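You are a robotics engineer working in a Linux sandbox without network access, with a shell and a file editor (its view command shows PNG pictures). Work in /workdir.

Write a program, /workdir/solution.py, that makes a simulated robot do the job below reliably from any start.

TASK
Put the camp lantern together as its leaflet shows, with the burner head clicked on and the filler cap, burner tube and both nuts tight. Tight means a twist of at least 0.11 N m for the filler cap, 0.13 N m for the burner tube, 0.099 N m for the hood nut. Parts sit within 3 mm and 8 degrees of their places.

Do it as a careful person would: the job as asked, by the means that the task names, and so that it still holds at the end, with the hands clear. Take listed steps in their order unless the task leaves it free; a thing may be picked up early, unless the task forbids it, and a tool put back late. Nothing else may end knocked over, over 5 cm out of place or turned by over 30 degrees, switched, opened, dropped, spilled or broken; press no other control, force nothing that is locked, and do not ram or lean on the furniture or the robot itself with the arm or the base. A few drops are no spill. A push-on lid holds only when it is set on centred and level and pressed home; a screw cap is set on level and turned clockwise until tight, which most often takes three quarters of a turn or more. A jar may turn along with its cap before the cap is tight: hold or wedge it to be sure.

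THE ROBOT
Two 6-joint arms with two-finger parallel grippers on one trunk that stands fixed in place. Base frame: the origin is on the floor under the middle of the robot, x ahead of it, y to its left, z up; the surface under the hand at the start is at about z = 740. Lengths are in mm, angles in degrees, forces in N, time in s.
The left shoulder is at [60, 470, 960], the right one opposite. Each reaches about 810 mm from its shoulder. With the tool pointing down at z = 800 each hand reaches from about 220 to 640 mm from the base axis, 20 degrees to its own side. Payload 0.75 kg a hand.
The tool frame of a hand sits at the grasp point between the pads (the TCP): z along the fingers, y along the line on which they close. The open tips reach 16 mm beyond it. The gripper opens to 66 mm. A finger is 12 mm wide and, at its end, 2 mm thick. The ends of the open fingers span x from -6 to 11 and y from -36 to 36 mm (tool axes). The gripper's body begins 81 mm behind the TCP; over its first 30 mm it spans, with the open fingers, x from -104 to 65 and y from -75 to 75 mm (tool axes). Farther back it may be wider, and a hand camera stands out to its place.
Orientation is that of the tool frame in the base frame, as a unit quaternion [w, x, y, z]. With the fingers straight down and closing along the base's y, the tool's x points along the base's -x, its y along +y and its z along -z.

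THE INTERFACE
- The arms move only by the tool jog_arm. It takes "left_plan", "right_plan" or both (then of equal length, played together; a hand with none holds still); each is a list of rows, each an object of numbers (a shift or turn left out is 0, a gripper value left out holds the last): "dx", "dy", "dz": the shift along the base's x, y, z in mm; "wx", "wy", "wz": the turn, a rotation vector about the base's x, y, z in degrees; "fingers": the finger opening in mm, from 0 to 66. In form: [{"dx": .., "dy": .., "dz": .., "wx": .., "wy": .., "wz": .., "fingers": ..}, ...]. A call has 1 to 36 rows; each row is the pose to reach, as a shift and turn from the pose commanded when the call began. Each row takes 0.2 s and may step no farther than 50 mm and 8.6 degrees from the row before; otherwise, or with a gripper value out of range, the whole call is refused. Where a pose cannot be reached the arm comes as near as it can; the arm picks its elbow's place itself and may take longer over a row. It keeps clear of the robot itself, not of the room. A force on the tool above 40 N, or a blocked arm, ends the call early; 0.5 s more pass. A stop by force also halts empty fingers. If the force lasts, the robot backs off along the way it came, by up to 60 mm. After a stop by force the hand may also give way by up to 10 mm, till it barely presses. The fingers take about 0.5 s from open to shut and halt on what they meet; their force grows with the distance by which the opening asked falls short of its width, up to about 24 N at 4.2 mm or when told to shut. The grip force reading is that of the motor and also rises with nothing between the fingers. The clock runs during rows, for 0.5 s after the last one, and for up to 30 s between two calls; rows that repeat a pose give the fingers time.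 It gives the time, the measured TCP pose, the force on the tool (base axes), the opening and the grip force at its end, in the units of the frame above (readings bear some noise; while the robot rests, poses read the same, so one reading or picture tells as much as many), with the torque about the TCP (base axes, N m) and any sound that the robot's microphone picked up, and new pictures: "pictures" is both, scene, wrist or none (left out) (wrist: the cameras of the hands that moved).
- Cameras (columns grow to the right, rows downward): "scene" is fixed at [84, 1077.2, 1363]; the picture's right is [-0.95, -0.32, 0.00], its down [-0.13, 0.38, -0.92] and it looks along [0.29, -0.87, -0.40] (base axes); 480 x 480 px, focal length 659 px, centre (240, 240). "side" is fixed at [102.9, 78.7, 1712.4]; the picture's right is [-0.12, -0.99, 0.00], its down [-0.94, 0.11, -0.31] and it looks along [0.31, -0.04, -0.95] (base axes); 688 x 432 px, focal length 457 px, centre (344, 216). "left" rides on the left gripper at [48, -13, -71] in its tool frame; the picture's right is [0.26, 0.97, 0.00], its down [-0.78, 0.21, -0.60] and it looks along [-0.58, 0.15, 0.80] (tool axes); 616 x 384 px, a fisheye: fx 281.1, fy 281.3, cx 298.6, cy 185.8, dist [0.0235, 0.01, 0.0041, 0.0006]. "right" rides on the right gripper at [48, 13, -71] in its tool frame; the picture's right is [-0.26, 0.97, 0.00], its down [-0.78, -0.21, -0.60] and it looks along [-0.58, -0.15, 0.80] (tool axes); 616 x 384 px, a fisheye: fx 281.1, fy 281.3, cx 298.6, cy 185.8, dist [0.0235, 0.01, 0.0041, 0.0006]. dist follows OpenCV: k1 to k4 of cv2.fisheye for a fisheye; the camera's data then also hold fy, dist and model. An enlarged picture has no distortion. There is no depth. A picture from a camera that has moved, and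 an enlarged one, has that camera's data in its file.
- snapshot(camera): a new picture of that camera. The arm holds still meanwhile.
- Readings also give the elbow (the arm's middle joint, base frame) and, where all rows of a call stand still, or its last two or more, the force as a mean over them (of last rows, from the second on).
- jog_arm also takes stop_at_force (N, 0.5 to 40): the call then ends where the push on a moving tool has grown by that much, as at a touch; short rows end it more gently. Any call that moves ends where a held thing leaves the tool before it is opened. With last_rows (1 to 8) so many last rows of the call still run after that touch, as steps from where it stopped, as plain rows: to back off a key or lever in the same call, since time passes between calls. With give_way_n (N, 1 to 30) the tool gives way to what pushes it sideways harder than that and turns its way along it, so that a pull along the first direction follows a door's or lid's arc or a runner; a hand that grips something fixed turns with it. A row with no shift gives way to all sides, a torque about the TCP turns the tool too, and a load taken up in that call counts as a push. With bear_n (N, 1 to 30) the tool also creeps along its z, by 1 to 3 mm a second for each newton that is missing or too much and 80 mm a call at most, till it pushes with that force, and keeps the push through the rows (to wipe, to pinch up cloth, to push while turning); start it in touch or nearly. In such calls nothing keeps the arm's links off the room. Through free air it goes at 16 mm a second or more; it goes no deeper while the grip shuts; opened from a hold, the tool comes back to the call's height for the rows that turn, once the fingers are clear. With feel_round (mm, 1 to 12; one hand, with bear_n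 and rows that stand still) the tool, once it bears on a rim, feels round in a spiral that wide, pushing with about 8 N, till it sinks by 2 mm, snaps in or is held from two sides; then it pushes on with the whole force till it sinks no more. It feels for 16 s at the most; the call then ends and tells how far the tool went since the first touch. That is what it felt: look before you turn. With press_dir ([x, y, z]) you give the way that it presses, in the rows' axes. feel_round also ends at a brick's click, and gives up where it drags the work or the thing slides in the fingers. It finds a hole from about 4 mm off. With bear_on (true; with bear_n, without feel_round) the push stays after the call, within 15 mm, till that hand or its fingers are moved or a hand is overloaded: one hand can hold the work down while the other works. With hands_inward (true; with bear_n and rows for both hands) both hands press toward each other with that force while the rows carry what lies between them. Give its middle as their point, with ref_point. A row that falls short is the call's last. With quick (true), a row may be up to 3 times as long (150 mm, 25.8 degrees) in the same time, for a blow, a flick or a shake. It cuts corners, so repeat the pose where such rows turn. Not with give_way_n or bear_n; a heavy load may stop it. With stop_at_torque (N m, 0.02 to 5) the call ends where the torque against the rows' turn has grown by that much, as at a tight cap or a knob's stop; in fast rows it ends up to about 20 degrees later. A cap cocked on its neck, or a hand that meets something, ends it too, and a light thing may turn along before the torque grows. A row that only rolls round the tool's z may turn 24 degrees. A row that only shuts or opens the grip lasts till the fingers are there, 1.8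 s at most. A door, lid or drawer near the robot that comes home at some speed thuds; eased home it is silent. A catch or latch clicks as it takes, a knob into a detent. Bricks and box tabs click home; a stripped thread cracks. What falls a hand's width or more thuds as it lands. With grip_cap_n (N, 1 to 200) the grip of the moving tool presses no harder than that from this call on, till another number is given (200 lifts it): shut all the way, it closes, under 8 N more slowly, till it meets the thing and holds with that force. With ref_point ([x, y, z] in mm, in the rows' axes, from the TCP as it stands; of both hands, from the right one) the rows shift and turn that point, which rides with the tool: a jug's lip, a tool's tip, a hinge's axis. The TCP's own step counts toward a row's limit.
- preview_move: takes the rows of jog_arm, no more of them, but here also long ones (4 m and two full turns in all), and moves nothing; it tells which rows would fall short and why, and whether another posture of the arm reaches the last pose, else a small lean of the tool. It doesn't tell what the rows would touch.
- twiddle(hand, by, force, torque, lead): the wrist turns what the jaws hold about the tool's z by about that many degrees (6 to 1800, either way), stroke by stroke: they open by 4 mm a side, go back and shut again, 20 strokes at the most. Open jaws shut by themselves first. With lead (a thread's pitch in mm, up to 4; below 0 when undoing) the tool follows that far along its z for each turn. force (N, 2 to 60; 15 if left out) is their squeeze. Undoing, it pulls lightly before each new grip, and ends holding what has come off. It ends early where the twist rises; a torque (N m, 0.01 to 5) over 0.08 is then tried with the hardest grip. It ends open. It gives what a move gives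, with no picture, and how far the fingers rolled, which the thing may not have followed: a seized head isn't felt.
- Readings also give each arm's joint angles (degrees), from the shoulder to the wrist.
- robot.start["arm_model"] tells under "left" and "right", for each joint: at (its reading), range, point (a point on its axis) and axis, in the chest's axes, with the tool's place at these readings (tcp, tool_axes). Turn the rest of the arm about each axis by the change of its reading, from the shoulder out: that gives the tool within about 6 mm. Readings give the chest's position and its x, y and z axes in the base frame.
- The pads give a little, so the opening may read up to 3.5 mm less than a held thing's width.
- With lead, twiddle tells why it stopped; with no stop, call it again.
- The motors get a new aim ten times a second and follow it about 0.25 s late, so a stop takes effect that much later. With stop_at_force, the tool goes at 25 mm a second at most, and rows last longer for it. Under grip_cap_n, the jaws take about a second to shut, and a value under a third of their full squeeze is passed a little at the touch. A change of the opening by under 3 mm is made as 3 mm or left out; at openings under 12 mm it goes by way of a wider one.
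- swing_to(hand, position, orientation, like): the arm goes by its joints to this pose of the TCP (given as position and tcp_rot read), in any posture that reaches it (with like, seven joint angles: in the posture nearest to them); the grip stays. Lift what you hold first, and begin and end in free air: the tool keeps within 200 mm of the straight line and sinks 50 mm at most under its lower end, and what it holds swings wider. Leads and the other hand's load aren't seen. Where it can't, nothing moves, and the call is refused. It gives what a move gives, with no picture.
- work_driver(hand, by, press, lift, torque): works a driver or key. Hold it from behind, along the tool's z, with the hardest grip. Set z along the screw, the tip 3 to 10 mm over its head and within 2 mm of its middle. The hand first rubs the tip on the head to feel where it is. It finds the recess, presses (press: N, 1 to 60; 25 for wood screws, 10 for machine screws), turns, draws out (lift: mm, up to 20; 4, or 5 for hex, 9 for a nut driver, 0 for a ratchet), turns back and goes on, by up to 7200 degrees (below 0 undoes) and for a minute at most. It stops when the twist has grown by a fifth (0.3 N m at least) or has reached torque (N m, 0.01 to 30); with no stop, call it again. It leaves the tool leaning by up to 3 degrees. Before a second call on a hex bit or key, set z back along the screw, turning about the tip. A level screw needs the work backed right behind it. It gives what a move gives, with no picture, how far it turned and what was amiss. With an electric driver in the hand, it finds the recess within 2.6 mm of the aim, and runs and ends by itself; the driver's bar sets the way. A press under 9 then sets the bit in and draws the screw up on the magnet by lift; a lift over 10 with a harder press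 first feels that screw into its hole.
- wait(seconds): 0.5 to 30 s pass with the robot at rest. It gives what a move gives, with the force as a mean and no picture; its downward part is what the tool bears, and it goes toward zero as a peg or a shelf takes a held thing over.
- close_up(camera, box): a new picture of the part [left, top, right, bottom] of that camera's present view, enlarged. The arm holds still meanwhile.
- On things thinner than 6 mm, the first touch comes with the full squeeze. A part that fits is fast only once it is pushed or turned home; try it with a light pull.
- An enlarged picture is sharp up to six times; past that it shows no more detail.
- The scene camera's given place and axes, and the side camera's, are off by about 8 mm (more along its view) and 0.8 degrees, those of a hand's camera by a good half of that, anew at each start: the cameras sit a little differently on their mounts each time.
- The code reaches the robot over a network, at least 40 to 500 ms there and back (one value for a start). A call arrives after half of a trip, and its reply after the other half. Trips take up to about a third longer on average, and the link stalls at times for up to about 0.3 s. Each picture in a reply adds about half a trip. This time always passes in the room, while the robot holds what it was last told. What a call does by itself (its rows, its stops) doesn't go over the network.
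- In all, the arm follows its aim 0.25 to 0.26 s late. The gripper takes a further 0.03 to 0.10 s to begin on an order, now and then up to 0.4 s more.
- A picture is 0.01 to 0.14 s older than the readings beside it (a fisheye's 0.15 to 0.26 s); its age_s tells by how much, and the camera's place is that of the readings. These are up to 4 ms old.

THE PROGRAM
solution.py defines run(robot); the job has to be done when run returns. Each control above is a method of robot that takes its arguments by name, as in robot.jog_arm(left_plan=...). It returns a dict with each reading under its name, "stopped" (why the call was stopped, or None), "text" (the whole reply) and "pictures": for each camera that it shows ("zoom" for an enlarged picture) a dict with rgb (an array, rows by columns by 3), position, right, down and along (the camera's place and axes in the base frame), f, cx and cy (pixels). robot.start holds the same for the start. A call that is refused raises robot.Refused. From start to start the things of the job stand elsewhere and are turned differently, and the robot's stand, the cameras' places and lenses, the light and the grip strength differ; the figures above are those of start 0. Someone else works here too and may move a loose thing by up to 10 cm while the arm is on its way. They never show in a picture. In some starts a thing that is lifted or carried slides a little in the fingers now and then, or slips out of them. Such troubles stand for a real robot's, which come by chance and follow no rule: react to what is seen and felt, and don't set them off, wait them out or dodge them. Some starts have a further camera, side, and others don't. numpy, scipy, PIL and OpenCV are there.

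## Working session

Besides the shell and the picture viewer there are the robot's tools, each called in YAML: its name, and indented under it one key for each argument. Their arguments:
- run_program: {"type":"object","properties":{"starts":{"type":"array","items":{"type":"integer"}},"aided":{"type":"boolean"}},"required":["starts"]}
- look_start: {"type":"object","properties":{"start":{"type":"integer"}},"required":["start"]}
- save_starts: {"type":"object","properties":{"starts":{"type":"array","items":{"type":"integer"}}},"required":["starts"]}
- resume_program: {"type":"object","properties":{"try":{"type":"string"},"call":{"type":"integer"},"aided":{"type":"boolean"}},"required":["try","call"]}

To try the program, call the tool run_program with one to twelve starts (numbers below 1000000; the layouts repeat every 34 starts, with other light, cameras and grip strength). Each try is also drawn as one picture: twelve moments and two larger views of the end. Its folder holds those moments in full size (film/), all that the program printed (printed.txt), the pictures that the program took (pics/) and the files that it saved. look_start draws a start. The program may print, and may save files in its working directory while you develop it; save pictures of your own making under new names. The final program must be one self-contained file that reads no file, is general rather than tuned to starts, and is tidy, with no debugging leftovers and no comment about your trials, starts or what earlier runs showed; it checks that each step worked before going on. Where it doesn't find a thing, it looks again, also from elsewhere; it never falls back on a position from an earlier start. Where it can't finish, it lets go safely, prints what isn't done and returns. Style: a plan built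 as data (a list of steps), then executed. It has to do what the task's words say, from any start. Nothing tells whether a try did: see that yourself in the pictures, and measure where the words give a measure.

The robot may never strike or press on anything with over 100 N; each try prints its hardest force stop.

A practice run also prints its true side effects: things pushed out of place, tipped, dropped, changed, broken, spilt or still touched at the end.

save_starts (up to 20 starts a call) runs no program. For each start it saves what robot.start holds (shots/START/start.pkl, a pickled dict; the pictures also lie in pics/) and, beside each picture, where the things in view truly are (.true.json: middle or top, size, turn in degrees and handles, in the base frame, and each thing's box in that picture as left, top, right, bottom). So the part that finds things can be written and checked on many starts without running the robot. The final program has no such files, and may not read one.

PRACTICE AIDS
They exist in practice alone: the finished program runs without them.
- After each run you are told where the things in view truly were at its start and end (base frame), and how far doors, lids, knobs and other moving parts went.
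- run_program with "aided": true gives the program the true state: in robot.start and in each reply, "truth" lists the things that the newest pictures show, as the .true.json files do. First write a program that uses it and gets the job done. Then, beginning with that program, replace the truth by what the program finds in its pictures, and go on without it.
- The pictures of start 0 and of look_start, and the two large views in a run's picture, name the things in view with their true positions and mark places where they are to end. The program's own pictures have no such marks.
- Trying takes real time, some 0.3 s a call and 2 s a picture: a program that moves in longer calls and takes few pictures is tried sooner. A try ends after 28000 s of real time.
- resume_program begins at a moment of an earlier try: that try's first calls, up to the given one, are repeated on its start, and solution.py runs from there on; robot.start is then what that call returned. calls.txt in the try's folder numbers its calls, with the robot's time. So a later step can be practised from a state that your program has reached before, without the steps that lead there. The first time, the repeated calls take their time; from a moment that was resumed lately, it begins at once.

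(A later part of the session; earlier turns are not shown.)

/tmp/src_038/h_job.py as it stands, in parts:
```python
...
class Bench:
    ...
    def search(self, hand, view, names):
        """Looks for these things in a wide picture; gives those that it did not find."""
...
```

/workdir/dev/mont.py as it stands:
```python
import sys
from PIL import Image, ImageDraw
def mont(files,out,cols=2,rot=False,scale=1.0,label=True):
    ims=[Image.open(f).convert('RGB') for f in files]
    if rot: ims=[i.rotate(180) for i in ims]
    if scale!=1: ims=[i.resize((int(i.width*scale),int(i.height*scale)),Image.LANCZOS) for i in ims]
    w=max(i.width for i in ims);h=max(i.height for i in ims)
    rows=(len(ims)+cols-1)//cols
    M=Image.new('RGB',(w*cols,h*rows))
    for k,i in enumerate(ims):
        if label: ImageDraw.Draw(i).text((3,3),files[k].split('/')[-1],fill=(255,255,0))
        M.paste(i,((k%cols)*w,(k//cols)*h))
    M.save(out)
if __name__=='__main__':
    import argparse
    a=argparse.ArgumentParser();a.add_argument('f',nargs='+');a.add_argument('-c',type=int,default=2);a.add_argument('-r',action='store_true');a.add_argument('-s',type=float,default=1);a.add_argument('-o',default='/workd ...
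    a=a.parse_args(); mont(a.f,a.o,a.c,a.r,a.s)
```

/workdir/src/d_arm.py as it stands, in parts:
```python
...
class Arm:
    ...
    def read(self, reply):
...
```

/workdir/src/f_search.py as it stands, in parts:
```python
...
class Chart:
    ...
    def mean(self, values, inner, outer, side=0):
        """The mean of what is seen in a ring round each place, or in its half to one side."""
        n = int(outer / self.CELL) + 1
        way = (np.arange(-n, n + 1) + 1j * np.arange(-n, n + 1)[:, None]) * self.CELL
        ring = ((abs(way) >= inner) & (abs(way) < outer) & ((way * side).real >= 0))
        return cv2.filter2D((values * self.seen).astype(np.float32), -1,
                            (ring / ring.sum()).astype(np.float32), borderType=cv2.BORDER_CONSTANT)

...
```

View /workdir/dev/m.png

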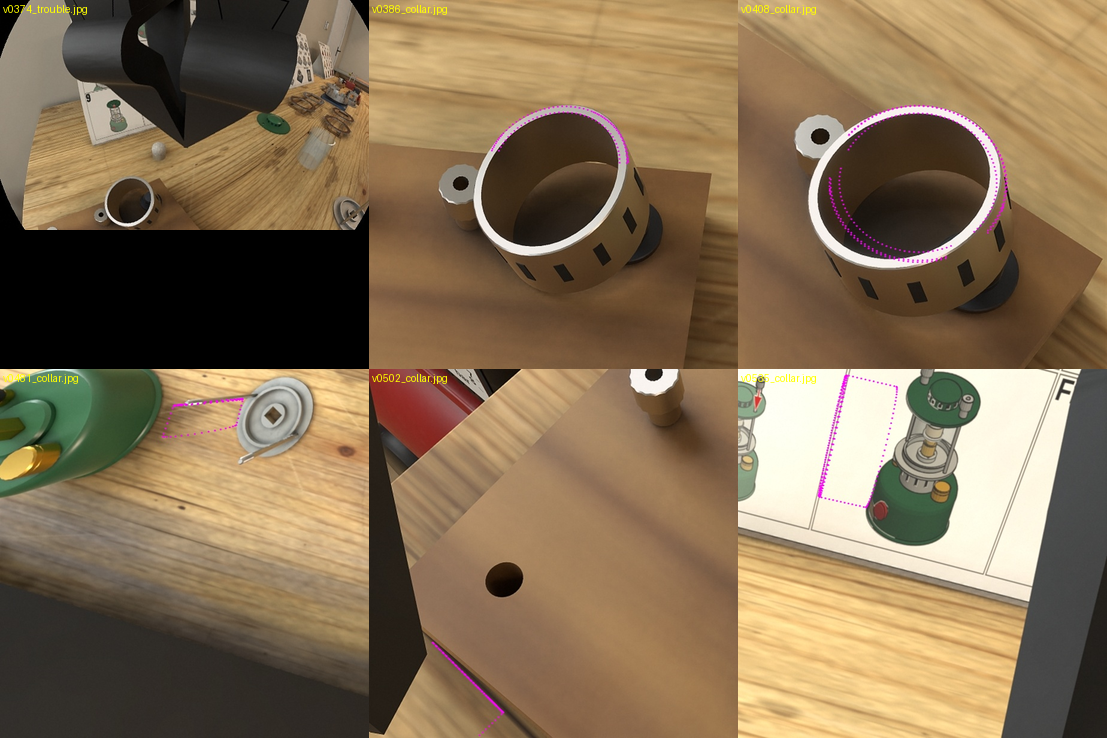

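```bash
cd /workdir; sed -n '/screw on the second nut/,/tighten the first/p' runs/041_start141/out.txt | grep -v -e offsets | sed 's/  */ /g; s/\[ /[/g; s/ \]/]/g' | awk '/turned/{n++; if (n%6!=1 && $0 !~ /twist 0.[1-9]/) next} /grip|alight/{if (n>0 && !t) next} /TROUBLE/{t=1} /look tank/{if (n>2 && !t && (k++%5)) next} {print}' | cut -c1-150 | head -90
```

```text
[1413 2198s] ========= screw on the second nut
[1413 2198s] CHECKPOINT nut2
[1413 2198s] take nut 2 left lean 0 at [391.94 138.96]
[1414 2200s] grip 31.9 -> 32.3 0.1
[1417 2204s] look block share 0.68 n 226 at [355.07 127.42 738.87] 16.2 step [-0.33 -1. -1.13 -0.06 0.1 0.16]
[1419 2206s] look nut 2 share 0.71 n 219 at [392.12 137.58 766.81] 16.2 step [-0.01 -0.22 -0.19 -0.02 0.04 0.02]
[1422 2210s] look block share 0.66 n 215 at [356.32 127.51 740.25] 16.2 step [0.67 0.31 0.25 -0.1 -0.04 0.04]
[1424 2212s] look nut 2 share 0.68 n 229 at [393.36 137.43 766.84] 16.2 step [0.08 -0.09 -0.16 0.01 0.03 0.01]
[1428 2218s] alight [0.8 -0.4 -1.1] [0.2 -0.1 0.2]
[1429 2220s] grip 0 -> 14.4 32.9
[1432 2223s] look held nut 2 share 0.83 n 155 at [395.88 135.34 793.09] 16.0 step 
[1432 2223s] held nut 2 [1.25 0.39 17.53] [-0.39 -1.36 -57.28]
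[1435 2230s] look tank share 0.84 n 167 at [528.16 260.56 741.32] -21.7 step [0.09 0.74 1.32 0.27 -0.25 0.74]
[1437 2233s] look held nut 2 share 0.79 n 159 at [513.88 229.4 922.44] -52.0 step 
[1437 2233s] held nut 2 [1.41 0.34 17.5] [-0.39 -1.33 -57.28]
[1440 2236s] look tank share 0.77 n 201 at [527.54 259.94 740.] -22.4 step [0.16 0.03 0. 0.07 -0.02 -0.65]
[1442 2240s] to 166.6 -> 167.2 [-0.8 0.5] tilt [0.1 -0.4] Fz 1.8
[1443 2241s] to 165.3 -> 164.6 [0.2 -0.4] tilt [0.1 -0.4] Fz 2.0
[1444 2242s] to 164.0 -> 162.9 [-0.2 -0.8] tilt [0.2 -0.4] Fz 0.7
[1445 2243s] to 162.6 -> 162.8 [-0.3 -0.8] tilt [0.2 -0.4] Fz 1.2
[1446 2244s] to 161.3 -> 162.6 [-0.3 -0.7] tilt [0.2 -0.4] Fz 0.2
[1447 2246s] to 160.0 -> 162.0 [-0.3 -0.1] tilt [0.4 -0.4] Fz 0.9
[1448 2247s] to 160.7 -> 161.8 [-0.1 0.1] tilt [0.4 -0.4] Fz 0.0
[1449 2248s] to 159.4 -> 161.7 [-0.1 0.1] tilt [0.4 -0.4] Fz 0.9
[1450 2249s] to 158.1 -> 160.5 [0.4 -0.2] tilt [0.3 -0.3] Fz 2.3
[1451 2250s] to 156.8 -> 157.8 [-0.7 -0.2] tilt [0.8 -0.5] Fz -1.8
[1452 2251s] to 155.5 -> 157.7 [-0.6 -0.1] tilt [0.9 -0.5] Fz 0.8
[1453 2252s] to 154.2 -> 157.7 [-0.4 -0.1] tilt [0.9 -0.5] Fz 3.3
[1454 2253s] to 152.9 -> 157.6 [-0.4 -0.1] tilt [0.9 -0.5] Fz 9.2
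[1455 2254s] to 151.6 -> 157.6 [-0.2 -0.2] tilt [0.8 -0.5] Fz 13.5
[1457 2255s] look held nut 2 share 0.75 n 158 at [512.89 225.05 897.87] -52.1 step 
[1457 2255s] held nut 2 [1.36 0.31 17.34] [-0.46 -1.89 -57.27]
[1458 2257s] grip 25.9 -> 25.4 0.1
[1461 2261s] look tank share 0.78 n 386 at [527.87 259.8 740.02] -22.0 step [0.35 -0. 0.02 0.03 -0.03 0.32]
[1465 2268s] alight [0.1 -0.5 1.7] [-0.3 -0.1 0.]
[1466 2270s] grip 0 -> 14.8 33.2
[1467 2274s] turned 110 twist 0.01 lag 0.39 Fz -0.4 tips [-0.39 0.01 13.46]
[1471 2280s] look tank share 0.79 n 420 at [527.36 260.09 739.96] -21.8 step [-0.35 0.31 -0.04 0.06 0.13 0.25]
[1478 2294s] look tank share 0.80 n 412 at [527.36 259.73 740.13] -21.7 step [-0.11 -0.07 0.13 0.02 0.08 -0.06]
[1488 2313s] look tank share 0.78 n 413 at [527.49 259.51 740.03] -21.6 step [0. -0.1 0.03 0. 0.06 0.05]
[1524 2381s] turned 770 twist 0.04 lag 0.50 Fz 9.5 tips [-0.36 -0.22 14.74]
[1536 2404s] look tank share 0.72 n 420 at [527.24 258.67 739.97] -22.0 step [-0.39 -0.38 -0.03 -0.01 -0. -0.86]
[1580 2486s] turned 1430 twist 0.04 lag 0.95 Fz 7.7 tips [0.05 -0.35 11.2]
[1584 2492s] look tank share 0.64 n 375 at [527.52 257.96 740.02] -21.3 step [0.43 -0.16 0.02 0.02 -0.01 0.37]
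[1589 2504s] turned 1540 twist 0.10 lag 0.61 Fz 6.5 tips [0.29 0.11 12.73]
[1636 2587s] look tank share 0.63 n 376 at [528.99 255.4 739.98] -18.0 step [0.66 -1.32 -0.02 0.04 -0.03 1.87]
[1644 2601s] turned 2080 twist 0.01 lag 0.82 Fz 1.7 tips [-1.55 -0.58 12.86]
[1663 2627s] turned 2150 twist 0.04 lag 0.58 Fz 4.5 tips [-0.72 0.25 9.17]
[1667 2632s] turned 2198 twist 0.13 lag 1.16 Fz 12.1 tips [-0.71 0.4 8.86]
[1676 2647s] turned 2203 twist 0.12 lag 0.24 Fz 6.1 tips [0.2 -0.36 13.4]
[1677 2648s] turned 2208 twist 0.16 lag 0.52 Fz 6.1 tips [0.12 -0.39 13.4]
[1678 2649s] turned 2213 twist 0.17 lag 0.67 Fz 5.8 tips [0.12 -0.42 13.42]
[1679 2650s] turned 2218 twist 0.17 lag 0.70 Fz 3.9 tips [0.01 -0.44 13.41]
[1685 2658s] look seat nut 2 share 0.61 n 230 at [511.56 221.99 896.2] -22.7 step 
[1685 2658s] SEAT nut 2 [0.73 -0.33 2.2] tilt [1.7 -1.4] yaw -0.2 share 0.61
[1685 2658s] TROUBLE Trouble('the nut 2 does not sit in its place') | check < carry_out
[1685 2658s] left None gap 23.4 at [513.2 222.34 964.59]
[1687 2659s] wide left [513.2 222.54 965.4]
[1688 2661s] grip 33.4 -> 33.4 0.2
[1690 2665s] grip 31.9 -> 33.4 0.1
[1693 2669s] look tank share 0.80 n 213 at [525.36 256.82 740.1] -19.4 step [-0.39 -0.1 0.1 0.01 -0.03 3.08]
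[1696 2673s] look tank share 0.76 n 237 at [525.27 257.05 739.99] -19.4 step [0.09 0.22 -0.01 0.02 -0.02 0.09]
[1701 2681s] alight [0.6 -0.5 2.6] [-0.3 -0.1 -0.2]
[1702 2683s] grip 25.9 -> 26.4 0.0
[1705 2686s] look tank share 0.64 n 409 at [525.5 256.13 739.68] -21.2 step [0.31 -0.74 -0.32 -0.14 0.03 -1.87]
[1711 2695s] alight [0.5 0.2 0.4] [-0.4 0. 0.4]
[1712 2697s] grip 0 -> 14.7 32.7
[1713 2701s] turned 1158 twist 0.11 lag 0.50 Fz -0.2 tips [0.76 2.01 14.75]
[1714 2702s] grip 25.9 -> 25.4 0.1
[1717 2707s] look tank share 0.66 n 427 at [529.71 257.18 739.89] -26.0 step [4.31 0.69 -0.11 -0.07 -0. -4.78]
[1725 2719s] alight [0.3 -0.5 5.7] [0. -0.7 0.3]
[1726 2720s] grip 0 -> 14.2 32.8
[1727 2724s] turned 1268 twist 0.32 lag 1.34 Fz 4.9 tips [-1.64 4.25 9.63]
[1728 2726s] grip 25.9 -> 26.2 0.0
[1731 2731s] look tank share 0.27 n 426 at [533.16 253.88 740.05] -16.5 step [3.33 -3.53 0.05 -0.02 -0.06 9.64]
[1733 2733s] look tank share 0.60 n 208 at [539.53 244.76 740.] 24.3 step [9.72 -12.63 0. -0.04 -0.02 50.44]
[1735 2740s] alight [0.6 0.2 -0.7] [-0. -0.5 -0.3]
[1736 2741s] grip 0 -> 0.0 24.6
[1736 2741s] TROUBLE Trouble('the fingers closed to 0 mm on the nut 2') | close_on < regrip < screw < carry_out
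[1736 2741s] left None gap 0.0 at [553.98 210.64 926.85]
[1738 2742s] wide left [553.77 210.54 926.52]
[1739 2744s] grip 10.0 -> 10.0 0.0
[1741 2748s] grip 31.9 -> 32.0 0.1
[1744 2752s] look tank share 0.54 n 241 at [542.06 241.98 740.34] 33.1 step [2.79 -2.74 0.34 -0.18 0.15 8.69]
[1747 2757s] look tank share 0.55 n 256 at [543.12 242.62 740.04] 31.8 step [0.21 0.22 0.04 0.06 -0.06 -1.26]
[1750 2762s] look tank share 0.53 n 242 at [542.85 242.51 739.84] 22.6 step [-0.2 -0.11 -0.16 0.03 -0.02 -9.17]
[1753 2766s] look tank share 0.55 n 268 at [543.2 242.58 740.08] 26.9 step [0.36 0.01 0.08 0.01 -0.11 4.38]
[1758 2774s] alight [0.6 -0.3 1.] [-0.4 -0. 0.2]
[1759 2776s] grip 25.9 -> 26.0 0.0
[1762 2779s] look tank share 0.46 n 418 at [542.93 243.17 740.06] 6.4 step [0.3 0.59 0.06 -0.08 -0. -20.53]
```

```bash
cd /workdir; cat > dev/seat.py <<'EOF'
import sys,re,glob,numpy as np,collections
D=collections.defaultdict(list)
for r in sys.argv[1:]:
  for d in sorted(glob.glob(f'/workdir/runs/{r}*')):
    sec=''
    for l in open(d+'/out.txt'):
        if '=====' in l: sec=l.split('=== ')[-1].strip()
        m=re.search(r'\[(\d+).*SEAT (.*?) \[(.*?)\] tilt \[(.*?)\] yaw (\S+) share (\S+)',l)
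        if m:
            o=np.array(m[3].split(),float);t=np.hypot(*map(float,m[4].split()))
            D[m[2]+('*' if m[2]=='frame' and 'frame' not in sec else '')].append((np.hypot(*o[:2]),o[2],t,float(m[6]),int(d[-3:]),int(m[1])))
for k,v in D.items():
    v=np.array(v);print(f'{k:8s} n{len(v)} xy max {v[:,0].max():.1f} z {v[:,1].mean():.1f}+-{v[:,1].std():.1f} [{v[:,1].min():.1f},{v[:,1].max():.1f}] tilt max {v[:,2].max():.1f} share {np.median(v[:,3]):.2f} low',np.sort(v[:,3])[:3],'| worst',[(int(x[4]),int(x[5])) for x in v if abs(x[1])>1.5 or x[0]>2.2 or x[3]<.42 and k!='globe'])
EOF
python3 dev/seat.py 041; f(){ sed 's/  */ /g; s/\[ /[/g; s/ \]/]/g' | cut -c1-140; }; grep -B14 -A22 'TROUBLE' runs/041_start142/out.txt | grep -v offsets | f
```

```text
cap      n12 xy max 0.4 z -0.7+-0.2 [-1.1,-0.5] tilt max 0.3 share 0.80 low [0.75 0.76 0.77] | worst []
plunger  n13 xy max 0.7 z 0.4+-1.0 [-0.5,3.5] tilt max 3.7 share 0.73 low [0.53 0.66 0.7 ] | worst [(142, 372)]
collar   n11 xy max 0.9 z 0.2+-0.2 [-0.1,0.6] tilt max 0.4 share 0.90 low [0.82 0.84 0.86] | worst []
frame    n11 xy max 0.8 z 0.2+-0.1 [0.1,0.4] tilt max 0.4 share 0.83 low [0.75 0.78 0.8 ] | worst []
tube     n11 xy max 0.8 z 0.1+-0.3 [-0.4,0.5] tilt max 0.5 share 0.82 low [0.77 0.78 0.78] | worst []
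frame*   n24 xy max 1.2 z 0.0+-0.2 [-0.5,0.5] tilt max 0.7 share 0.72 low [0.56 0.64 0.64] | worst []
head     n11 xy max 0.8 z 0.6+-0.2 [0.3,0.9] tilt max 2.4 share 0.84 low [0.74 0.77 0.79] | worst []
mantle   n11 xy max 1.1 z -0.1+-0.3 [-0.8,0.5] tilt max 1.0 share 0.87 low [0.74 0.79 0.8 ] | worst []
globe    n11 xy max 1.2 z -0.7+-0.3 [-1.3,-0.2] tilt max 0.8 share 0.50 low [0.42 0.42 0.43] | worst []
hood     n11 xy max 1.4 z -0.2+-0.2 [-0.5,0.1] tilt max 0.4 share 0.87 low [0.81 0.84 0.84] | worst []
nut 1    n22 xy max 2.0 z -0.3+-0.6 [-1.2,1.4] tilt max 1.3 share 0.82 low [0.72 0.79 0.8 ] | worst []
nut 2    n24 xy max 1.9 z 0.2+-1.8 [-1.8,7.8] tilt max 2.2 share 0.76 low [0.17 0.61 0.65] | worst [(138, 1602), (141, 1685), (146, 1532)]
[358 523s] to 23.4 -> 23.0 [-1.5 0.4] tilt [0.5 -0.3] Fz 3.0
[359 524s] to 22.1 -> 21.2 [-1.4 0.7] tilt [0.7 -0.3] Fz 3.7
[360 525s] to 20.8 -> 20.9 [-0.4 0.] tilt [0.5 -0.1] Fz 11.6
[361 526s] to 19.5 -> 20.8 [-0.1 -0.2] tilt [0.3 0.] Fz 13.1
[362 527s] to 18.2 -> 20.8 [-0.1 -0.4] tilt [0.4 0.1] Fz 13.0
[363 528s] to 16.9 -> 20.8 [-0.1 -0.4] tilt [0.4 0.1] Fz 9.5
[364 529s] to 15.6 -> 20.8 [-0.2 -0.3] tilt [0.5 0.] Fz 12.5
[366 530s] look held plunger share 0.50 n 265 at [302.16 31.24 761.21] -48.2 step 
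[366 530s] held plunger [-0.32 -0. 15.74] [-3.06 0.38 -57.22]
[367 533s] grip 25.7 -> 25.7 0.1
[370 536s] look tank share 0.64 n 684 at [289.44 -7.95 740.11] -17.5 step [-0.75 1.95 0.11 0.02 -0.03 1.28]
[372 538s] look seat plunger share 0.53 n 193 at [302.17 31.68 764.49] -47.5 step 
[372 538s] SEAT plunger [0.15 0.64 3.49] tilt [3.24 -1.78] yaw -30.0 share 0.53
[372 538s] TROUBLE Trouble('the plunger does not sit in its place') | check < carry_out
[372 538s] left None gap 25.7 at [307.79 28.46 855.99]
[374 540s] wide left [307.49 27.96 856.49]
[375 541s] grip 35.7 -> 35.6 0.0
[376 543s] take plunger right lean 0 at [302.17 31.68]
[377 550s] grip 33.6 -> 32.9 0.0
[381 561s] look plunger share 0.58 n 191 at [303.56 33.51 764.05] -47.5 step [1.37 1.85 -0.44 -0.04 -0.02 -0.03]
[384 564s] look plunger share 0.59 n 189 at [303.34 33.38 764.29] -47.5 step [0.15 0.15 -0.2 -0. -0.04 0.04]
[389 570s] alight [-0.2 0.2 1.5] [0. -0.2 0.2]
[390 572s] grip 0 -> 16.7 25.3
[393 576s] look held plunger share 0.78 n 232 at [305.05 35.58 810.34] -47.3 step 
[393 576s] held plunger [-0.67 -0.13 17.01] [0.46 -1.26 -57.28]
[396 579s] look tank share 0.72 n 697 at [291.08 -3.68 740.22] -18.6 step [1.41 4.27 0.22 0.15 -0.23 -1.08]
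[398 582s] look held plunger share 0.77 n 243 at [302.27 29.86 816.31] -47.5 step 
[398 582s] held plunger [-0.85 0.02 17.03] [0.49 -1.28 -57.28]
[401 585s] look tank share 0.73 n 679 at [290.96 -4.54 739.99] -18.6 step [0.17 -0.3 -0.01 0.04 -0.05 -0.06]
[403 588s] to 58.9 -> 57.8 [-1. -0.8] tilt [0.5 0.3] Fz -0.3
[404 589s] to 57.5 -> 56.6 [-0.8 -1.] tilt [0.6 0.3] Fz -0.2
[405 590s] to 56.2 -> 55.1 [0.3 0.9] tilt [0.4 -0.] Fz 1.9
```

```bash
cd /workdir; f(){ sed 's/  */ /g; s/\[ /[/g; s/ \]/]/g; s/ [0-9]*s\]/]/' | cut -c1-120; }; sed -n '/put on the globe/,/run down/p' runs/041_start145/out.txt | grep -v -e offsets -e CHECK -e 'look held' | f | awk '/\] to /{gsub(/tilt/,"t");printf "%s%s", (p?" ;":""), substr($0,index($0,"] to")+4); p=1; next} {if(p)print ""; p=0; print}' | cut -c1-1100
```

```text
[858] ========= put on the globe
[858] take globe right lean 10 at [461.94 -226.58]
[859] grip 66 -> 65.9 0.0
[863] look globe share 0.71 n 503 at [463.1 -224.95 737.05] 0.1 step [1.26 1.73 -2.95 -0.15 0.18 0.07]
[866] look globe share 0.70 n 622 at [466.83 -222.24 740.31] 0.0 step [-0.03 0.31 0.31 0.02 -0.03 0.03]
[869] alight [-0.1 0.1 -1.] [0.1 0.1 -0.1]
[870] grip 0 -> 57.3 15.5
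[873] held globe [2.55 -0.02 18.06] [-10.16 -0.23 -56.39]
[876] look tank share 0.62 n 1306 at [313.02 54.09 742.73] -24.4 step [7.74 0.8 2.73 0.39 -0.28 0.83]
[878] held globe [2.7 -0.09 18.7] [-10.31 -0.26 -56.36]
[881] look tank share 0.65 n 1157 at [312.03 52.23 739.79] -24.4 step [0.14 -0.39 -0.21 0.04 -0.04 -0.08]
 167.8 -> 165.2 [-1.2 -0.8] t [0.2 0.6] Fz -1.4 ; 164.9 -> 164.9 [-1.2 -0.9] t [0.2 0.6] Fz -0.6 ; 163.6 -> 163.7 [0.7 0.4] t [0.4 0.1] Fz -4.0 ; 162.3 -> 163.5 [0.4 -0.3] t [0.2 0.4] Fz -2.0 ; 161.0 -> 162.3 [-2.2 0.7] t [0.4 0.5] Fz -3.6 ; 159.7 -> 159.7 [0.8 0.3] t [0.3 0.6] Fz -1.3
[890] held globe [2.75 0.02 18.81] [-10.33 -0.32 -56.36]
[893] look tank share 0.69 n 1103 at [311.65 53.05 740.05] -24.1 step [-0.07 1.13 0.05 -0.09 0.11 0.36]
 93.0 -> 93.4 [0.8 1.8] t [-0.1 -0.3] Fz 0.1 ; 91.7 -> 93.1 [1.4 2.2] t [-0.2 -0.4] Fz 1.2 ; 90.4 -> 91.0 [0.3 0.2] t [-0. 0.2] Fz 1.0 ; 89.1 -> 90.0 [-0.2 -0.8] t [0.1 0.4] Fz 2.1 ; 87.8 -> 88.6 [-0.4 -0.9] t [0.2 0.4] Fz 1.0 ; 86.5 -> 88.4 [-0.3 -0.5] t [0.2 0.4] Fz 1.4 ; 85.2 -> 88.4 [0.1 0.4] t [0.1 0.4] Fz 2.5 ; 83.9 -> 87.6 [0.6 2.3] t [-0. -0.] Fz 4.6 ; 82.6 -> 87.5 [0.6 1.8] t [-0.1 0.1] Fz 5.3 ; 83.5 -> 87.9 [0.1 0.2] t [0.3 0.4] Fz 5.7 ; 83.5 -> 87.9 [0.1 0.1] t [0.1 0.4] Fz 8.7 ; 83.5 -> 87.9 [-1. 0.2] t [0.1 0.4] Fz 4.9 ; 83.5 -> 87.9 [-1.1 0.1] t [0.2 0.4] Fz 1.9 ; 83.5 -> 87.6 [-0.4 -0.6] t [0.3 0.5] Fz 4.6 ; 83.5 -> 87.7 [-0.3 -0.2] t [0.2 0.4] Fz 6.4 ; 83.5 -> 87.5 [1. 0.1] t [0.2 0.4] Fz 4.6 ; 83.5 -> 86.6 [1.7 2.2] t [0.1 -0.1] Fz 11.0 ; 83.5 -> 86.5 [1.6 1.6] t [0.2 0.3] Fz 9.0 ; 83.5 -> 86.6 [1.3 0.4] t [0.1 0.6] Fz 9.2 ; 83.5 -> 86.8 [-0.3 -0.9] t [0.5 0.9] Fz 9.6 ; 83.5 -> 87.0 [-0.4 -1.5] t [0.3 1.1] Fz 6.1 ; 83.5 -> 86.9 [-1.6 -1.4] t [0.3 1.1] Fz 7.7 ; 83.5 -> 86.1 [-0.7 0.7] t [0.2 0.7] Fz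 9.0 ; 83.5 -> 86.0 [-2.2 0.3] t [0.3 0.5] Fz 6.1 ; 83.5 -> 85.6 [-1.4
[925] held globe [1.73 -0.07 16.58] [-14.35 1.46 -55.46]
[925] TROUBLE Trouble('the globe does not go down') | set_on < carry_out
[925] right globe gap 56.9 at [311.76 53.02 894.13]
[927] wide right [311.86 53.12 894.13]
[931] look tank share 0.73 n 924 at [312.36 52.56 740.01] -24.4 step [0.25 -0.8 0.01 0.05 -0.14 -0.31]
[933] held globe [2.18 -0.02 22.4] [-13.35 -0.12 -55.72]
[936] look tank share 0.68 n 1098 at [312.06 52.78 740.05] -24.5 step [0.4 0.27 0.05 0.02 -0.05 0.13]
 170.6 -> 168.6 [0.3 -0.3] t [-0.1 0.3] Fz 2.9 ; 168.3 -> 162.0 [-1.5 -4.] t [0.5 1.4] Fz -4.8 ; 161.7 -> 158.7 [0.9 1.4] t [0.1 0.7] Fz 0.6
[942] held globe [2.1 -0.15 22.39] [-13.37 -0.09 -55.72]
[945] look tank share 0.65 n 1103 at [312.07 53.53 740.15] -24.2 step [0.14 0.91 0.15 -0.03 0.06 0.23]
 92.4 -> 93.6 [-1.9 1.5] t [0.4 -0.4] Fz 8.8 ; 91.1 -> 93.5 [-1.6 0.9] t [0.5 -0.4] Fz 7.4 ; 89.8 -> 91.7 [0.6 -1.5] t [0.6 -0.1] Fz 2.6 ; 88.5 -> 88.1 [-0.5 -2.4] t [0.8 0.2] Fz 2.0 ; 87.2 -> 88.1 [-0.4 -2.2] t [0.7 0.2] Fz 2.3 ; 85.9 -> 88.0 [1.8 0.7] t [0.2 -0.3] Fz 7.7 ; 84.6 -> 87.9 [1.8 0.7] t [0.2 -0.3] Fz 4.8 ; 83.3 -> 87.7 [0.2 -1.5] t [0.3 0.3] Fz 3.4 ; 82.0 -> 87.7 [0.3 -0.8] t [0.2 0.1] Fz 5.9 ; 83.5 -> 87.7 [0.8 1.7] t [0.3 -0.3] Fz 11.6 ; 83.5 -> 87.6 [-0.1 0.5] t [0.3 0.] Fz 5.5 ; 83.5 -> 87.6 [-1.5 0.3] t [0.4 0.1] Fz 3.4 ; 83.5 -> 87.5 [-1.4 0.3] t [0.4 0.1] Fz 8.7 ; 83.5 -> 87.5 [-0.7 -0.4] t [0.3 -0.1] Fz 6.9 ; 83.5 -> 87.3 [0. 0.4] t [0.3 -0.2] Fz 9.9 ; 83.5 -> 87.3 [1.2 0.5] t [0.3 -0.3] Fz 10.9 ; 83.5 -> 87.5 [0.3 -1.1] t [0.5 0.1] Fz 5.9 ; 83.5 -> 87.4 [1.3 0.5] t [0.3 -0.1] Fz 14.1 ; 83.5 -> 87.5 [0.8 -0.1] t [0.4 0.1] Fz 7.8 ; 83.5 -> 87.5 [-0.1 0.7] t [0.5 0.1] Fz 8.2 ; 83.5 -> 87.6 [-0.2 0.2] t [0.4 0.2] Fz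 6.5 ; 83.5 -> 87.6 [-1.5 0.1] t [0.5 0.3] Fz 8.8 ; 83.5 -> 87.5 [-1.5 0.2] t [0.5 0.3] Fz 11.2 ; 83.5 -> 87.5 [-3.1 -0.8] t [0.5 0.3] Fz 5.2 ; 83.5 -> 8
[985] TROUBLE Trouble('the globe does not go in') | set_on < carry_out
[985] right globe gap 56.6 at [309.85 49.02 899.63]
[987] wide right [310.06 49.11 899.52]
[991] look tank share 0.71 n 894 at [311.78 52.63 739.82] -24.3 step [-0.47 -1.12 -0.18 0.07 -0.05 -0.04]
[993] held globe [2.76 -0.05 26.68] [-12.11 0.04 -56.01]
[996] look tank share 0.65 n 1201 at [311.4 52.53 740.16] -24.0 step [-0.04 0.26 0.16 -0.01 0.05 0.34]
 169.5 -> 164.6 [-0.1 -3.] t [0.3 0.6] Fz -4.4 ; 164.3 -> 166.2 [1.5 0.5] t [0. -0.1] Fz -2.2 ; 163.0 -> 163.9 [-0.3 0.1] t [0.1 0.3] Fz -3.7 ; 161.7 -> 163.3 [-0.6 -0.8] t [0.1 0.5] Fz -3.2 ; 160.4 -> 163.3 [0.4 0.4] t [0.3 0.2] Fz -0.8 ; 159.1 -> 162.3 [0.5 0.4] t [0.3 0.2] Fz -2.2 ; 157.8 -> 161.3 [0.4 -0.1] t [0.3 0.4] Fz 2.9
[1006] held globe [2.86 -0.13 26.93] [-12.2 0.06 -55.99]
[1009] look tank share 0.71 n 1150 at [311.44 53.32 739.97] -24.0 step [-0.04 0.73 -0.03 -0.05 0.11 0.07]
 91.0 -> 90.3 [-0.9 -0.1] t [0.1 0.1] Fz -1.3 ; 89.7 -> 88.8 [0.6 0.3] t [0. 0.1] Fz -1.2 ; 88.4 -> 88.2 [0.2 0.9] t [-0. -0.] Fz 0.0 ; 87.1 -> 88.2 [0.2 0.9] t [-0. -0.] Fz 4.4 ; 85.8 -> 88.2 [0.2 0.9] t [-0.1 0.1] Fz 5.0 ; 84.5 -> 88.1 [0.2 0.8] t [-0.1 0.1] Fz 3.5 ; 83.2 -> 87.7 [-0.1 -0.3] t [0. 0.3] Fz 2.4 ; 81.9 -> 87.7 [0. -0.2] t [0. 0.3] Fz 5.0 ; 83.5 -> 87.7 [0. -0.2] t [0.1 0.4] Fz 3.7 ; 83.5 -> 87.7 [0. -0.1] t [0.1 0.4] Fz 7.3 ; 83.5 -> 87.7 [-1.1 -0.1] t [0.3 0.3] Fz 7.1 ; 83.5 -> 87.6 [-1.1 0.3] t [0.4 0.2] Fz 9.6 ; 83.5 -> 87.6 [-0.5 -0.6] t [0.4 0.2] Fz 9.6 ; 83.5 -> 87.7 [-0.4 -0.5] t [0.4 0.2] Fz 6.0 ; 83.5 -> 87.8 [0.8 -0.4] t [0.4 0.2] Fz 6.5 ; 83.5 -> 87.9 [1.2 -0.] t [0.2 0.1] Fz 8.9 ; 83.5 ->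 87.8 [1.8 1.] t [0.1 0.2] Fz 4.0 ; 83.5 -> 87.6 [1.8 1.] t [0.1 0.2] Fz 12.7 ; 83.5 -> 86.6 [-0.2 -0.8] t [0.3 0.9] Fz 5.2 ; 83.5 -> 86.5 [-0.2 -0.8] t [0.3 0.9] Fz 7.0 ; 83.5 -> 86.5 [-1.4 -0.6] t [0.4 0.8] Fz 7.1 ; 83.5 -> 86.7 [-0.5 1.3] t [0.2 0.4] Fz 14.0 ; 83.5 -> 86.8 [-2.2 0.7] t [0.2 0.3] Fz 10.7 ; 83.5 -> 86.9 [-2.1 0.8] t [0.2 0.3] Fz 9.2 ; 83.5 -> 87.6 [-0.1 1
[1049] held globe [2.52 -0.19 25.79] [-11.32 0.29 -56.17]
[1050] grip 65.6 -> 65.9 0.1
[1053] look tank share 0.67 n 1200 at [312.34 53.78 739.86] -24.0 step [0.64 0.31 -0.14 -0.05 0.04 -0.09]
[1055] look seat globe share 0.56 n 488 at [311.83 53.86 821.91] 35.1 step 
[1055] SEAT globe [-0.73 0.12 -1.09] tilt [0.35 -0.33] yaw 59.1 share 0.56
[1055] ========= put on the hood
[1056] grip 58 -> 58.1 0.0
[1059] look tank share 0.61 n 805 at [313.67 54.07 740.51] -24.2 step [1.1 0.1 0.51 0.03 -0.13 -0.12]
[1062] look tank share 0.63 n 921 at [313.03 53.65 740.06] -24.1 step [-0.13 0.15 0.06 -0.05 -0.08 0.04]
[1064] look seat frame share 0.67 n 949 at [312.87 53.52 820.27] -25.0 step 
[1064] SEAT frame [0.16 -0.09 0.27] tilt [0.02 -0.12] yaw -0.9 share 0.67
[1064] take hood right lean 20 at [634.75 -171.76]
[1065] grip 58 -> 58.1 0.0
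[1068] look hood share 0.87 n 395 at [636.82 -162.64 737.22] 4.5 step [2.16 9.12 -2.78 0.09 0.59 1.]
[1071] look hood share 0.84 n 522 at [638.08 -162.51 740.07] 4.8 step [-0.32 0.42 0.07 0.06 0. 0.17]
[1077] alight [-0. 0.6 -0.6] [0.2 -0.3 -0.3]
[1078] grip 0 -> 40.6 32.4
[1081] held hood [1.96 0.19 18.86] [-19.53 -0.15 -53.87]
[1084] held hood [2.1 -0.05 18.83] [-19.64 -0.07 -53.83]
 172.8 -> 174.1 [-0.8 0.9] t [-0.1 -0.1] Fz -1.1 ; 171.5 -> 174.4 [0.8 2.5] t [-0.3 -0.6] Fz 1.3 ; 170.2 -> 169.5 [0.2 -2.4] t [0.1 0.9] Fz -0.4 ; 168.9 -> 170.2 [1.3 0.3] t [-0.1 0.3] Fz 1.8 ; 167.6 -> 168.9 [-0.1 0.1] t [-0.1 0.4] Fz 2.5 ; 166.3 -> 168.4 [-0.2 -0.] t [-0. 0.4] Fz 1.7 ; 165.0 -> 167.0 [-0.5 -0.6] t [-0.2 0.5] Fz 2.4 ; 163.7 -> 165.9 [-0.9 -1.1] t [0.1 0.8] Fz -0.8 ; 162.4 -> 163.5 [-0.2 -0.6] t [0.1 0.8] Fz -1.2 ; 161.1 -> 162.5 [0.1 -0.3] t [0.1 0.8] Fz -1.7 ; 159.8 -> 160.7 [0.3 0.5] t [0.2 0.8] Fz -2.0 ; 159.4 -> 160.7 [0.3 0.8] t [0.3 0.7] Fz 0.9 ; 158.1 -> 159.9 [0.4 0.7] t [0.1 0.8] Fz -1.5 ; 156.8 -> 159.3 [0.2 0.4] t [0.2 0.8] Fz 1.7 ; 155.5 -> 159.1 [0.3 -0.1] t [0.2 1.] Fz -0.1 ; 154.2 -> 158.8 [0.2 -0.1] t [0.3 1.] Fz 1.9 ; 152.9 -> 158.1 [0.2 0.2] t [0.2 1.] Fz 4.0
[1105] held hood [2.09 0.06 18.83] [-19.65 -0.14 -53.82]
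[1105] TROUBLE Trouble('the hood does not go down') | set_on < carry_out
[1105] right hood gap 40.6 at [309. 52.02 921.08]
[1107] wide right [308.7 51.12 917.04]
[1111] held hood [2.04 0.1 18.83] [-19.63 -0.11 -53.83]
 168.8 -> 167.9 [0.5 -0.9] t [0. 0.1] Fz 1.1 ; 167.5 -> 167.2 [0.4 -0.8] t [0.1 0.1] Fz -1.0 ; 166.2 -> 167.3 [0.2 0.9] t [-0.3 -0.1] Fz 2.0 ; 164.9 -> 165.8 [0.4 -0.4] t [-0.5 0.3] Fz 0.6 ; 163.6 -> 165.0 [-0.9 0.9] t [-0.4 0.1] Fz 0.8 ; 162.3 -> 163.6 [-1.2 0.7] t [-0. 0.2] Fz -1.4 ; 161.0 -> 163.4 [-0.7 0.4] t [0.1 0.3] Fz 2.3 ; 159.7 -> 162.9 [-0.4 0.6] t [0. 0.1] Fz 5.9 ; 158.4 -> 161.4 [-0.5 -0.5] t [0.1 0.3] Fz 1.4 ; 160.1 -> 161.0 [-0.7 -0.9] t [0.2 0.4] Fz -0.2 ; 158.8 -> 161.3 [-0. 0.5] t [0. 0.2] Fz 1.8 ; 157.5 -> 160.1 [0.1 0.2] t [0. 0.3] Fz 1.2 ; 156.2 -> 159.9 [0.2 0.1] t [0. 0.3] Fz 0.3 ; 154.9 -> 159.5 [0.1 0.4] t [0. 0.3] Fz 1.6 ; 153.6 -> 156.3 [-0.2 -0.4] t [0.2 0.6] Fz 1.1 ; 152.3 -> 154.3 [-0.3 -0.5] t [0.2 0.9] Fz 0.0 ; 151.0 -> 153.1 [0.3 -0.7] t [0.2 1.] Fz 1.3 ; 149.7 -> 152.7 [0.4 0.4] t [0.1 0.7] Fz 1.6 ; 148.4 -> 151.7 [0.4 0.5] t [0.2 0.9] Fz -0.1 ; 147.1 -> 151.6 [0.3 -0.1] t [0.1 1.] Fz 2.8 ; 145.8 -> 151.6 [0.2 -0.1] t [0.1 1.] Fz 6.4
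[1136] held hood [2.18 0.06 18.82] [-19.22 -0.21 -53.98]
[1137] grip 49.6 -> 49.5 0.0
[1140] look tank share 0.78 n 96 at [312.92 53.95 739.96] -24.1 step [0.19 0.19 -0.04 0.11 0.04 0.03]
[1142] look seat hood share 0.87 n 437 at [313.39 52.98 891.01] -24.2 step 
[1142] SEAT hood [0.35 -0.2 0.01] tilt [0.06 -0.17] yaw -0.2 share 0.87
[1142] ========= run down the first nut
```

```bash
cd /workdir; cat > dev/gate.py <<'EOF'
import sys,re,glob,numpy as np,collections
G={'cap':[62],'plunger':[57],'collar':[57],'frame':[98,86],'tube':[98],'head':[116],'mantle':[124.2],'globe':[165,89],'hood':[165],'first nut':[165],'second nut':[165]}
D=collections.defaultdict(list)
for r in sys.argv[1:]:
  for d in sorted(glob.glob(f'/workdir/runs/{r}*')):
    for sec in open(d+'/out.txt').read().split('=========')[1:]:
        h=sec.split('\n')[0]
        k=[k for k in G if h.endswith(k)]
        if not k or 'tighten' in h: continue
        t=re.findall(r'   to (\S+) -> (\S+)',sec)
        if not t: continue
        for g in G[k[0]]:
            n=sum(a=='%.1f'%(g-5.5) for a,b in t)
            D[k[0],g].append(n if n>1 else 0)
for k,v in D.items(): print(k,' '.join(str(x or '.') for x in v))
EOF
python3 dev/gate.py 036 037 038 041
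```

```text
('cap', 62) . . . . . . . . . . . . . . . 2 . . . . . . . . . . . . 2 . . . . . . . .
('plunger', 57) . . . . . . . . . . . . . . . . . . . . . . . . . . . . . . . . . .
('collar', 57) . . . . . . . . . . . . . . . . . . . . . . . . . . . . . . . .
('frame', 98) . . . . . . . . . . . . . . . . . . . 8 . . . . . . . . . . . .
('frame', 86) 30 4 . . . . 12 29 . . 19 . 30 . . . . . . . . . . . 7 . 14 . . . . .
('tube', 98) . . . . . . . . . . . . . . . . . . . . . . . . . . . . . .
('head', 116) 13 12 4 5 12 . 9 12 . 2 12 3 4 4 9 12 . . 14 4 9 13 5 3 4 3 14 11 .
('mantle', 124.2) . . . . . . . . . . . . . . . . . . . . . . . . . . .
('globe', 165) . . . . . . . . . 5 . . . . . . . . . . . . . . . . .
('globe', 89) 2 . . . . . 16 . . . . 28 . . 15 30 . . . . . . 69 . . . .
('hood', 165) . . 120 120 . . . 85 121 120 76 120 . 58 . . . . . . . . . . . 5 .
('first nut', 165) . 8 . . . . . . . . . . . . . . . . .
('second nut', 165) 30 13 . 13 . . . . . . . 11 . . . . .
```

```bash
cd /workdir/runs/041_start145; ls v08[7-9]* v09* v10[0-5]* | tr '\n' ' '; python3 ../../dev/mont.py -c 3 -s 0.7 v0890_held_globe.jpg v0893_tank.jpg v0925_held_globe.jpg v0933_held_globe.jpg v1009_tank.jpg v1049_held_globe.jpg
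```

```text
v0873_held_globe.jpg v0876_tank.jpg v0878_held_globe.jpg v0881_tank.jpg v0890_held_globe.jpg v0893_tank.jpg v0925_held_globe.jpg v0925_trouble.jpg v0931_tank.jpg v0933_held_globe.jpg v0936_tank.jpg v0942_held_globe.jpg v0945_tank.jpg v0985_trouble.jpg v0991_tank.jpg v0993_held_globe.jpg v0996_tank.jpg v1006_held_globe.jpg v1009_tank.jpg v1049_held_globe.jpg v1053_tank.jpg v1055_seat_globe.jpg v1059_tank.jpg 
```

View /workdir/dev/m.png

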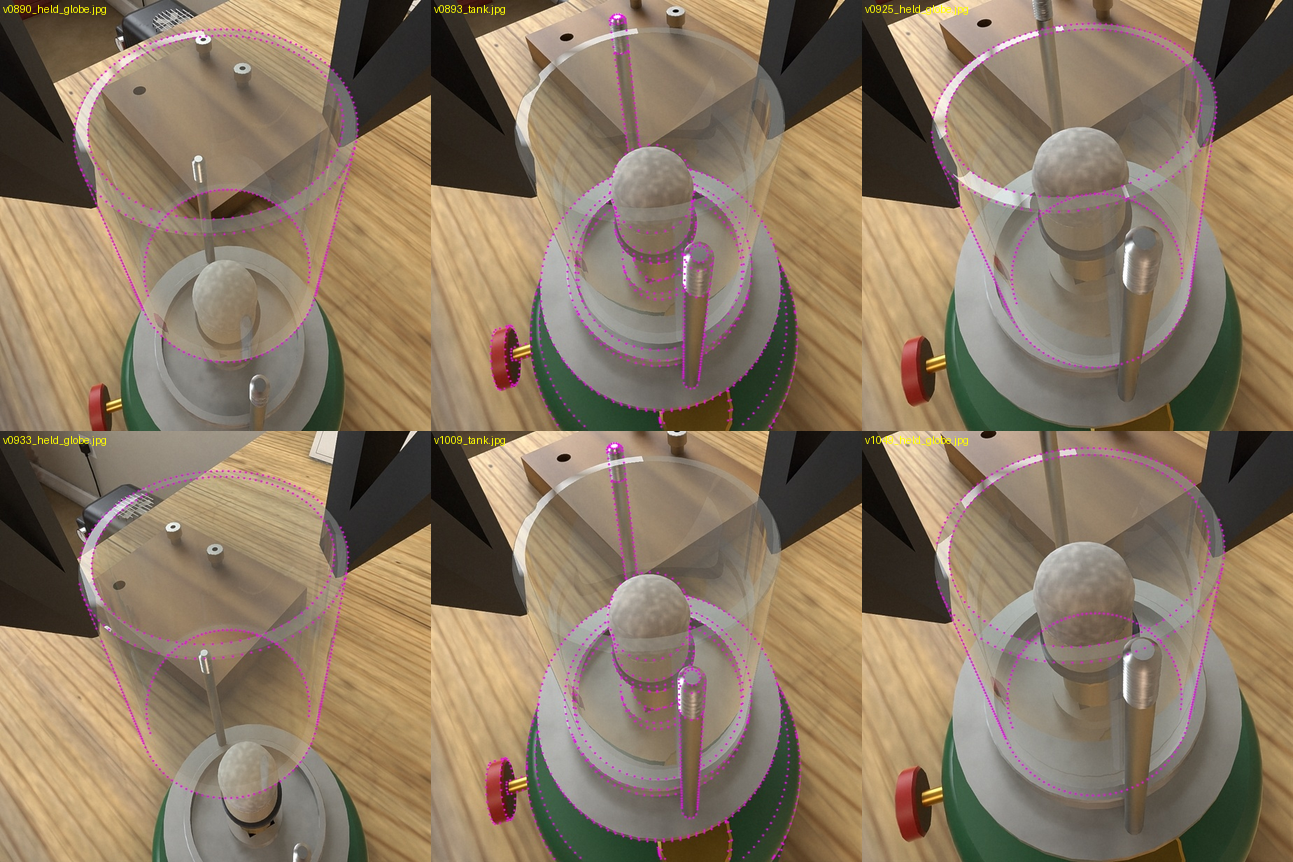

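```bash
cd /workdir; f(){ sed 's/  */ /g; s/\[ /[/g; s/ \]/]/g; s/ [0-9]*s\]/]/' | cut -c1-130; }; grep -e 'look globe' -e 'take globe' -e TROUBLE -A1 runs/041_start143/out.txt | grep -v '^--' | f | head -24; echo; sed -n '/put on the hood/,/run down/p' runs/041_start148/out.txt | grep -v -e '   to ' | f | head -44; grep -A30 -e '^--- 1002 ' runs/041_start148/replies.txt | grep -v -e '^left' -e chest | head -16 | cut -c1-250
```

```text
[31] look globe share 0.32 n 443 at [717.52 22.09 768.65] 88.0 tilt 90 step [1.21 26.07 -0.39 0.19 0.02 88.]
[33] look globe share 0.20 n 462 at [231.48 224.28 770.56] 88.9 tilt 90 step [-2.88 -19.23 1.52 0.28 0.13 88.92]
[35] look globe share 0.18 n 485 at [231.19 248.13 769.52] -91.0 tilt 90 step [0.61 1.64 0.29 0.29 0.04 -90.97]
[37] look globe share 0.31 n 328 at [514.23 -11.77 769.6] 78.9 tilt 91 step [13.27 -30.91 0.14 -0.85 0.15 78.91]
[40] grip 66 -> 66.0 0.2
[60] look globe share 0.22 n 178 at [723.21 67.13 768.98] -71.3 tilt 90 step [4.09 27.42 -0.12 -0.01 0.01 -71.33]
[62] look globe share 0.72 n 350 at [721.03 -73.52 768.98] -96.0 tilt 90 step [24.95 2.67 -0.05 -0.2 0.02 -96.04]
[62] offsets right [0.26 -0.09 -0.03 -0.55 0.08 0.42] at [720.92 -73.47 769.1]
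[882] TROUBLE Lost('no hand can take the globe to its seat') | bring_near < fetch < carry_out
[882] left None gap 31.3 at [304.67 43.57 916.75]
[892] look globe share 0.33 n 430 at [721.3 23.94 768.9] 89.5 tilt 90 step [-3.38 15.44 -0.28 -0.18 0.06 89.47]
[894] look globe share 0.21 n 446 at [226.04 290.03 765.46] -90.4 tilt 90 step [-1.71 -13.97 -3.45 0.09 -0.59 -90.43]
[896] look globe share 0.19 n 485 at [192.89 271.62 769.92] -0.2 tilt 90 step [14.39 41.49 0.64 0.07 0.29 -0.22]
[899] grip 66 -> 66.0 0.1
[903] look globe share 0.21 n 263 at [773.31 54.14 768.64] -157.8 tilt 90 step [26.83 23.78 -0.42 0.1 -1.09 -157.78]
[906] grip 66 -> 66.0 0.0
[910] look globe share 0.45 n 393 at [581.25 342.69 769.12] 180.0 tilt 90 step [-10.25 27.7 -0.06 -0.22 -2.68 179.98]
[912] look globe share 0.20 n 368 at [215.16 286.29 766.65] 89.7 tilt 90 step [-17.15 10.29 -2.52 -0.55 -0.34 89.67]
[914] look globe share 0.22 n 384 at [213.96 217.16 765.41] 89.7 tilt 90 step [-18.35 -13.84 -3.78 -0.85 -0.59 89.67]
[916] look globe share 0.26 n 452 at [232.66 202.27 785.11] 90.6 tilt 91 step [2.31 23.76 15.28 0.72 2.68 90.55]
[919] grip 66 -> 66.0 0.0
[923] look globe share 0.50 n 469 at [511.42 -299.52 737.97] 0.2 step [-0.92 -16.95 -2.03 -0.12 0.27 0.17]
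[923] offsets right [0.76 0.31 -0.79 -2.01 1.15 -0.96] at [511.77 -298.99 740.]
[923] take globe right lean 10 at [511.77 -298.99]

[983] ========= put on the hood
[983] CHECKPOINT hood
[984] grip 58 -> 58.5 0.1
[987] look tank share 0.67 n 363 at [311.3 38.3 741.64] -19.7 step [2.73 -1.8 1.64 0.03 -0.48 -0.36]
[987] offsets right [0.51 1.07 -1.4 -1.69 1.72 -2.57] at [309.43 36.76 740.]
[990] look tank share 0.51 n 673 at [310.85 37.47 739.38] -20.3 step [1.39 0.8 -0.62 -0.11 -0.04 -0.32]
[990] offsets right [0.5 0.88 -1.2 -1.66 1.63 -2.54] at [310.45 37.24 740.]
[992] look seat frame share 0.64 n 659 at [310.82 37.2 819.52] -21.0 step 
[992] SEAT frame [0.36 0.09 -0.48] tilt [-0.02 0.69] yaw -0.6 share 0.64
[992] take hood right lean 35 at [682.43 -160.91]
[993] grip 58 -> 58.5 0.0
[996] look hood share 0.88 n 287 at [680.3 -143.37 737.42] 2.0 step [-1.99 17.46 -2.58 0.55 0.99 3.61]
[996] offsets right [0.62 0.13 -0.14 -2.18 0.7 -3.14] at [682.35 -145.22 740.]
[999] look hood share 0.87 n 535 at [682.43 -145.12 739.89] 2.3 step [0.09 0.08 -0.11 0.1 0.09 -0.08]
[999] offsets right [0.65 0.04 0.02 -2.26 0.59 -3.18] at [682.32 -145.22 740.]
[1002] TROUBLE Trouble('out of reach') | send < steer < alight < reach_for < take < _take2 < fetch < carry_out
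[1002] right None gap 58.5 at [676.83 -150.49 766.81]
[1004] wide right [676.94 -150.3 767.01]
[1005] grip 66 -> 65.4 0.0
[1006] untracked aim off [0. 1.38 0.08 -0.37 -0.16 0.48] sag [0.57 -1.39 -1.01 -1.23 -0.49 1.92]
[1007] grip 58 -> 57.4 0.0
[1008] untracked aim off [0.68 -1.26 0.64 -1.48 -1.39 1.74] sag [0.57 -1.39 -1.01 -1.23 -0.49 1.92]
[1010] look tank share 0.74 n 309 at [310.91 33.98 741.92] -19.0 step [0.18 -2.7 1.92 -0.66 -0.32 1.32]
[1010] offsets right [0.64 -0.44 1.13 -2.12 -0.48 -2.56] at [308.06 36.01 740.]
[1013] look tank share 0.57 n 703 at [307.53 35.63 740.38] -18.7 step [-0.55 -0.39 0.38 0.01 -0.02 0.26]
[1013] offsets right [0.63 -0.32 1. -2.11 -0.43 -2.54] at [307.64 35.94 740.]
[1015] look seat frame share 0.65 n 660 at [308.25 37.01 820.08] -19.4 step 
[1015] SEAT frame [0.23 1.21 0.08] tilt [-0.07 -0.03] yaw -0.6 share 0.65
[1015] take hood right lean 35 at [682.32 -145.22]
[1016] grip 58 -> 57.4 0.0
[1020] look hood share 0.85 n 544 at [682.27 -146.59 739.35] 1.4 step [-0.04 -1.4 -0.65 0.26 0.01 -1.]
[1020] offsets right [0.74 -0.52 1.2 -2.4 -0.35 -2.5] at [681.21 -146.33 740.]
[1028] alight [-2.9 0.7 -1.4] [0.1 -0. 0.]
[1029] grip 0 -> 40.7 32.8
[1032] look held hood share 0.75 n 368 at [681.96 -146.6 756.32] 2.6 step 
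[1032] held hood [5.64 -0.12 18.79] [-32.62 0.03 -47.11]
[1035] look held hood share 0.81 n 384 at [301.98 30.04 927.57] -15.3 step 
[1035] held hood [5.6 -0.23 18.73] [-32.57 0.06 -47.15]
[1064] look held hood share 0.83 n 383 at [308.33 37.54 891.31] -15.5 step 
[1064] held hood [5.53 -0.21 18.75] [-32.39 0.14 -47.26]
[1065] grip 49.7 -> 49.4 0.2
[1068] look tank share 0.79 n 75 at [307.12 35.79 740.11] -14.2 step [-0.52 -0.15 0.11 0.01 -0. 4.57]
[1068] offsets right [0.63 -0.3 0.98 -2.12 -0.4 -2.5] at [307.17 35.74 740.]
[1070] look seat hood share 0.87 n 354 at [308.02 35.95 890.49] -14.7 step 
--- 1002 jog_arm {'right_plan': 2}
time: 1473.9
right_position: [681.1, -152.3, 770.6]
right_tcp_rot: [0.273, -0.381, 0.87, 0.156]
right_contact_force: [-17.5, -6.8, 2.5]
right_torque: [0.08, -0.14, -0.05]
right_finger_gap: 58.5
right_grip_force: 0.1
right_joint angles: [22.0, 70.4, 0.0, 33.9, 25.5, 46.3, -38.3]
right_elbow: [341.0, -357.0, 1005.1]
right hand out of reach, approached as far as the arm can: row 1 (row 1: joint 2 at its end (1 is at the shoulder); short by 5.0 mm and 0.0 degrees)
right joints allow a turn about the tool's z of: [210.0, -130.0]
--- 1003 wait {'seconds': 0.5}
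time: 1475.0
```

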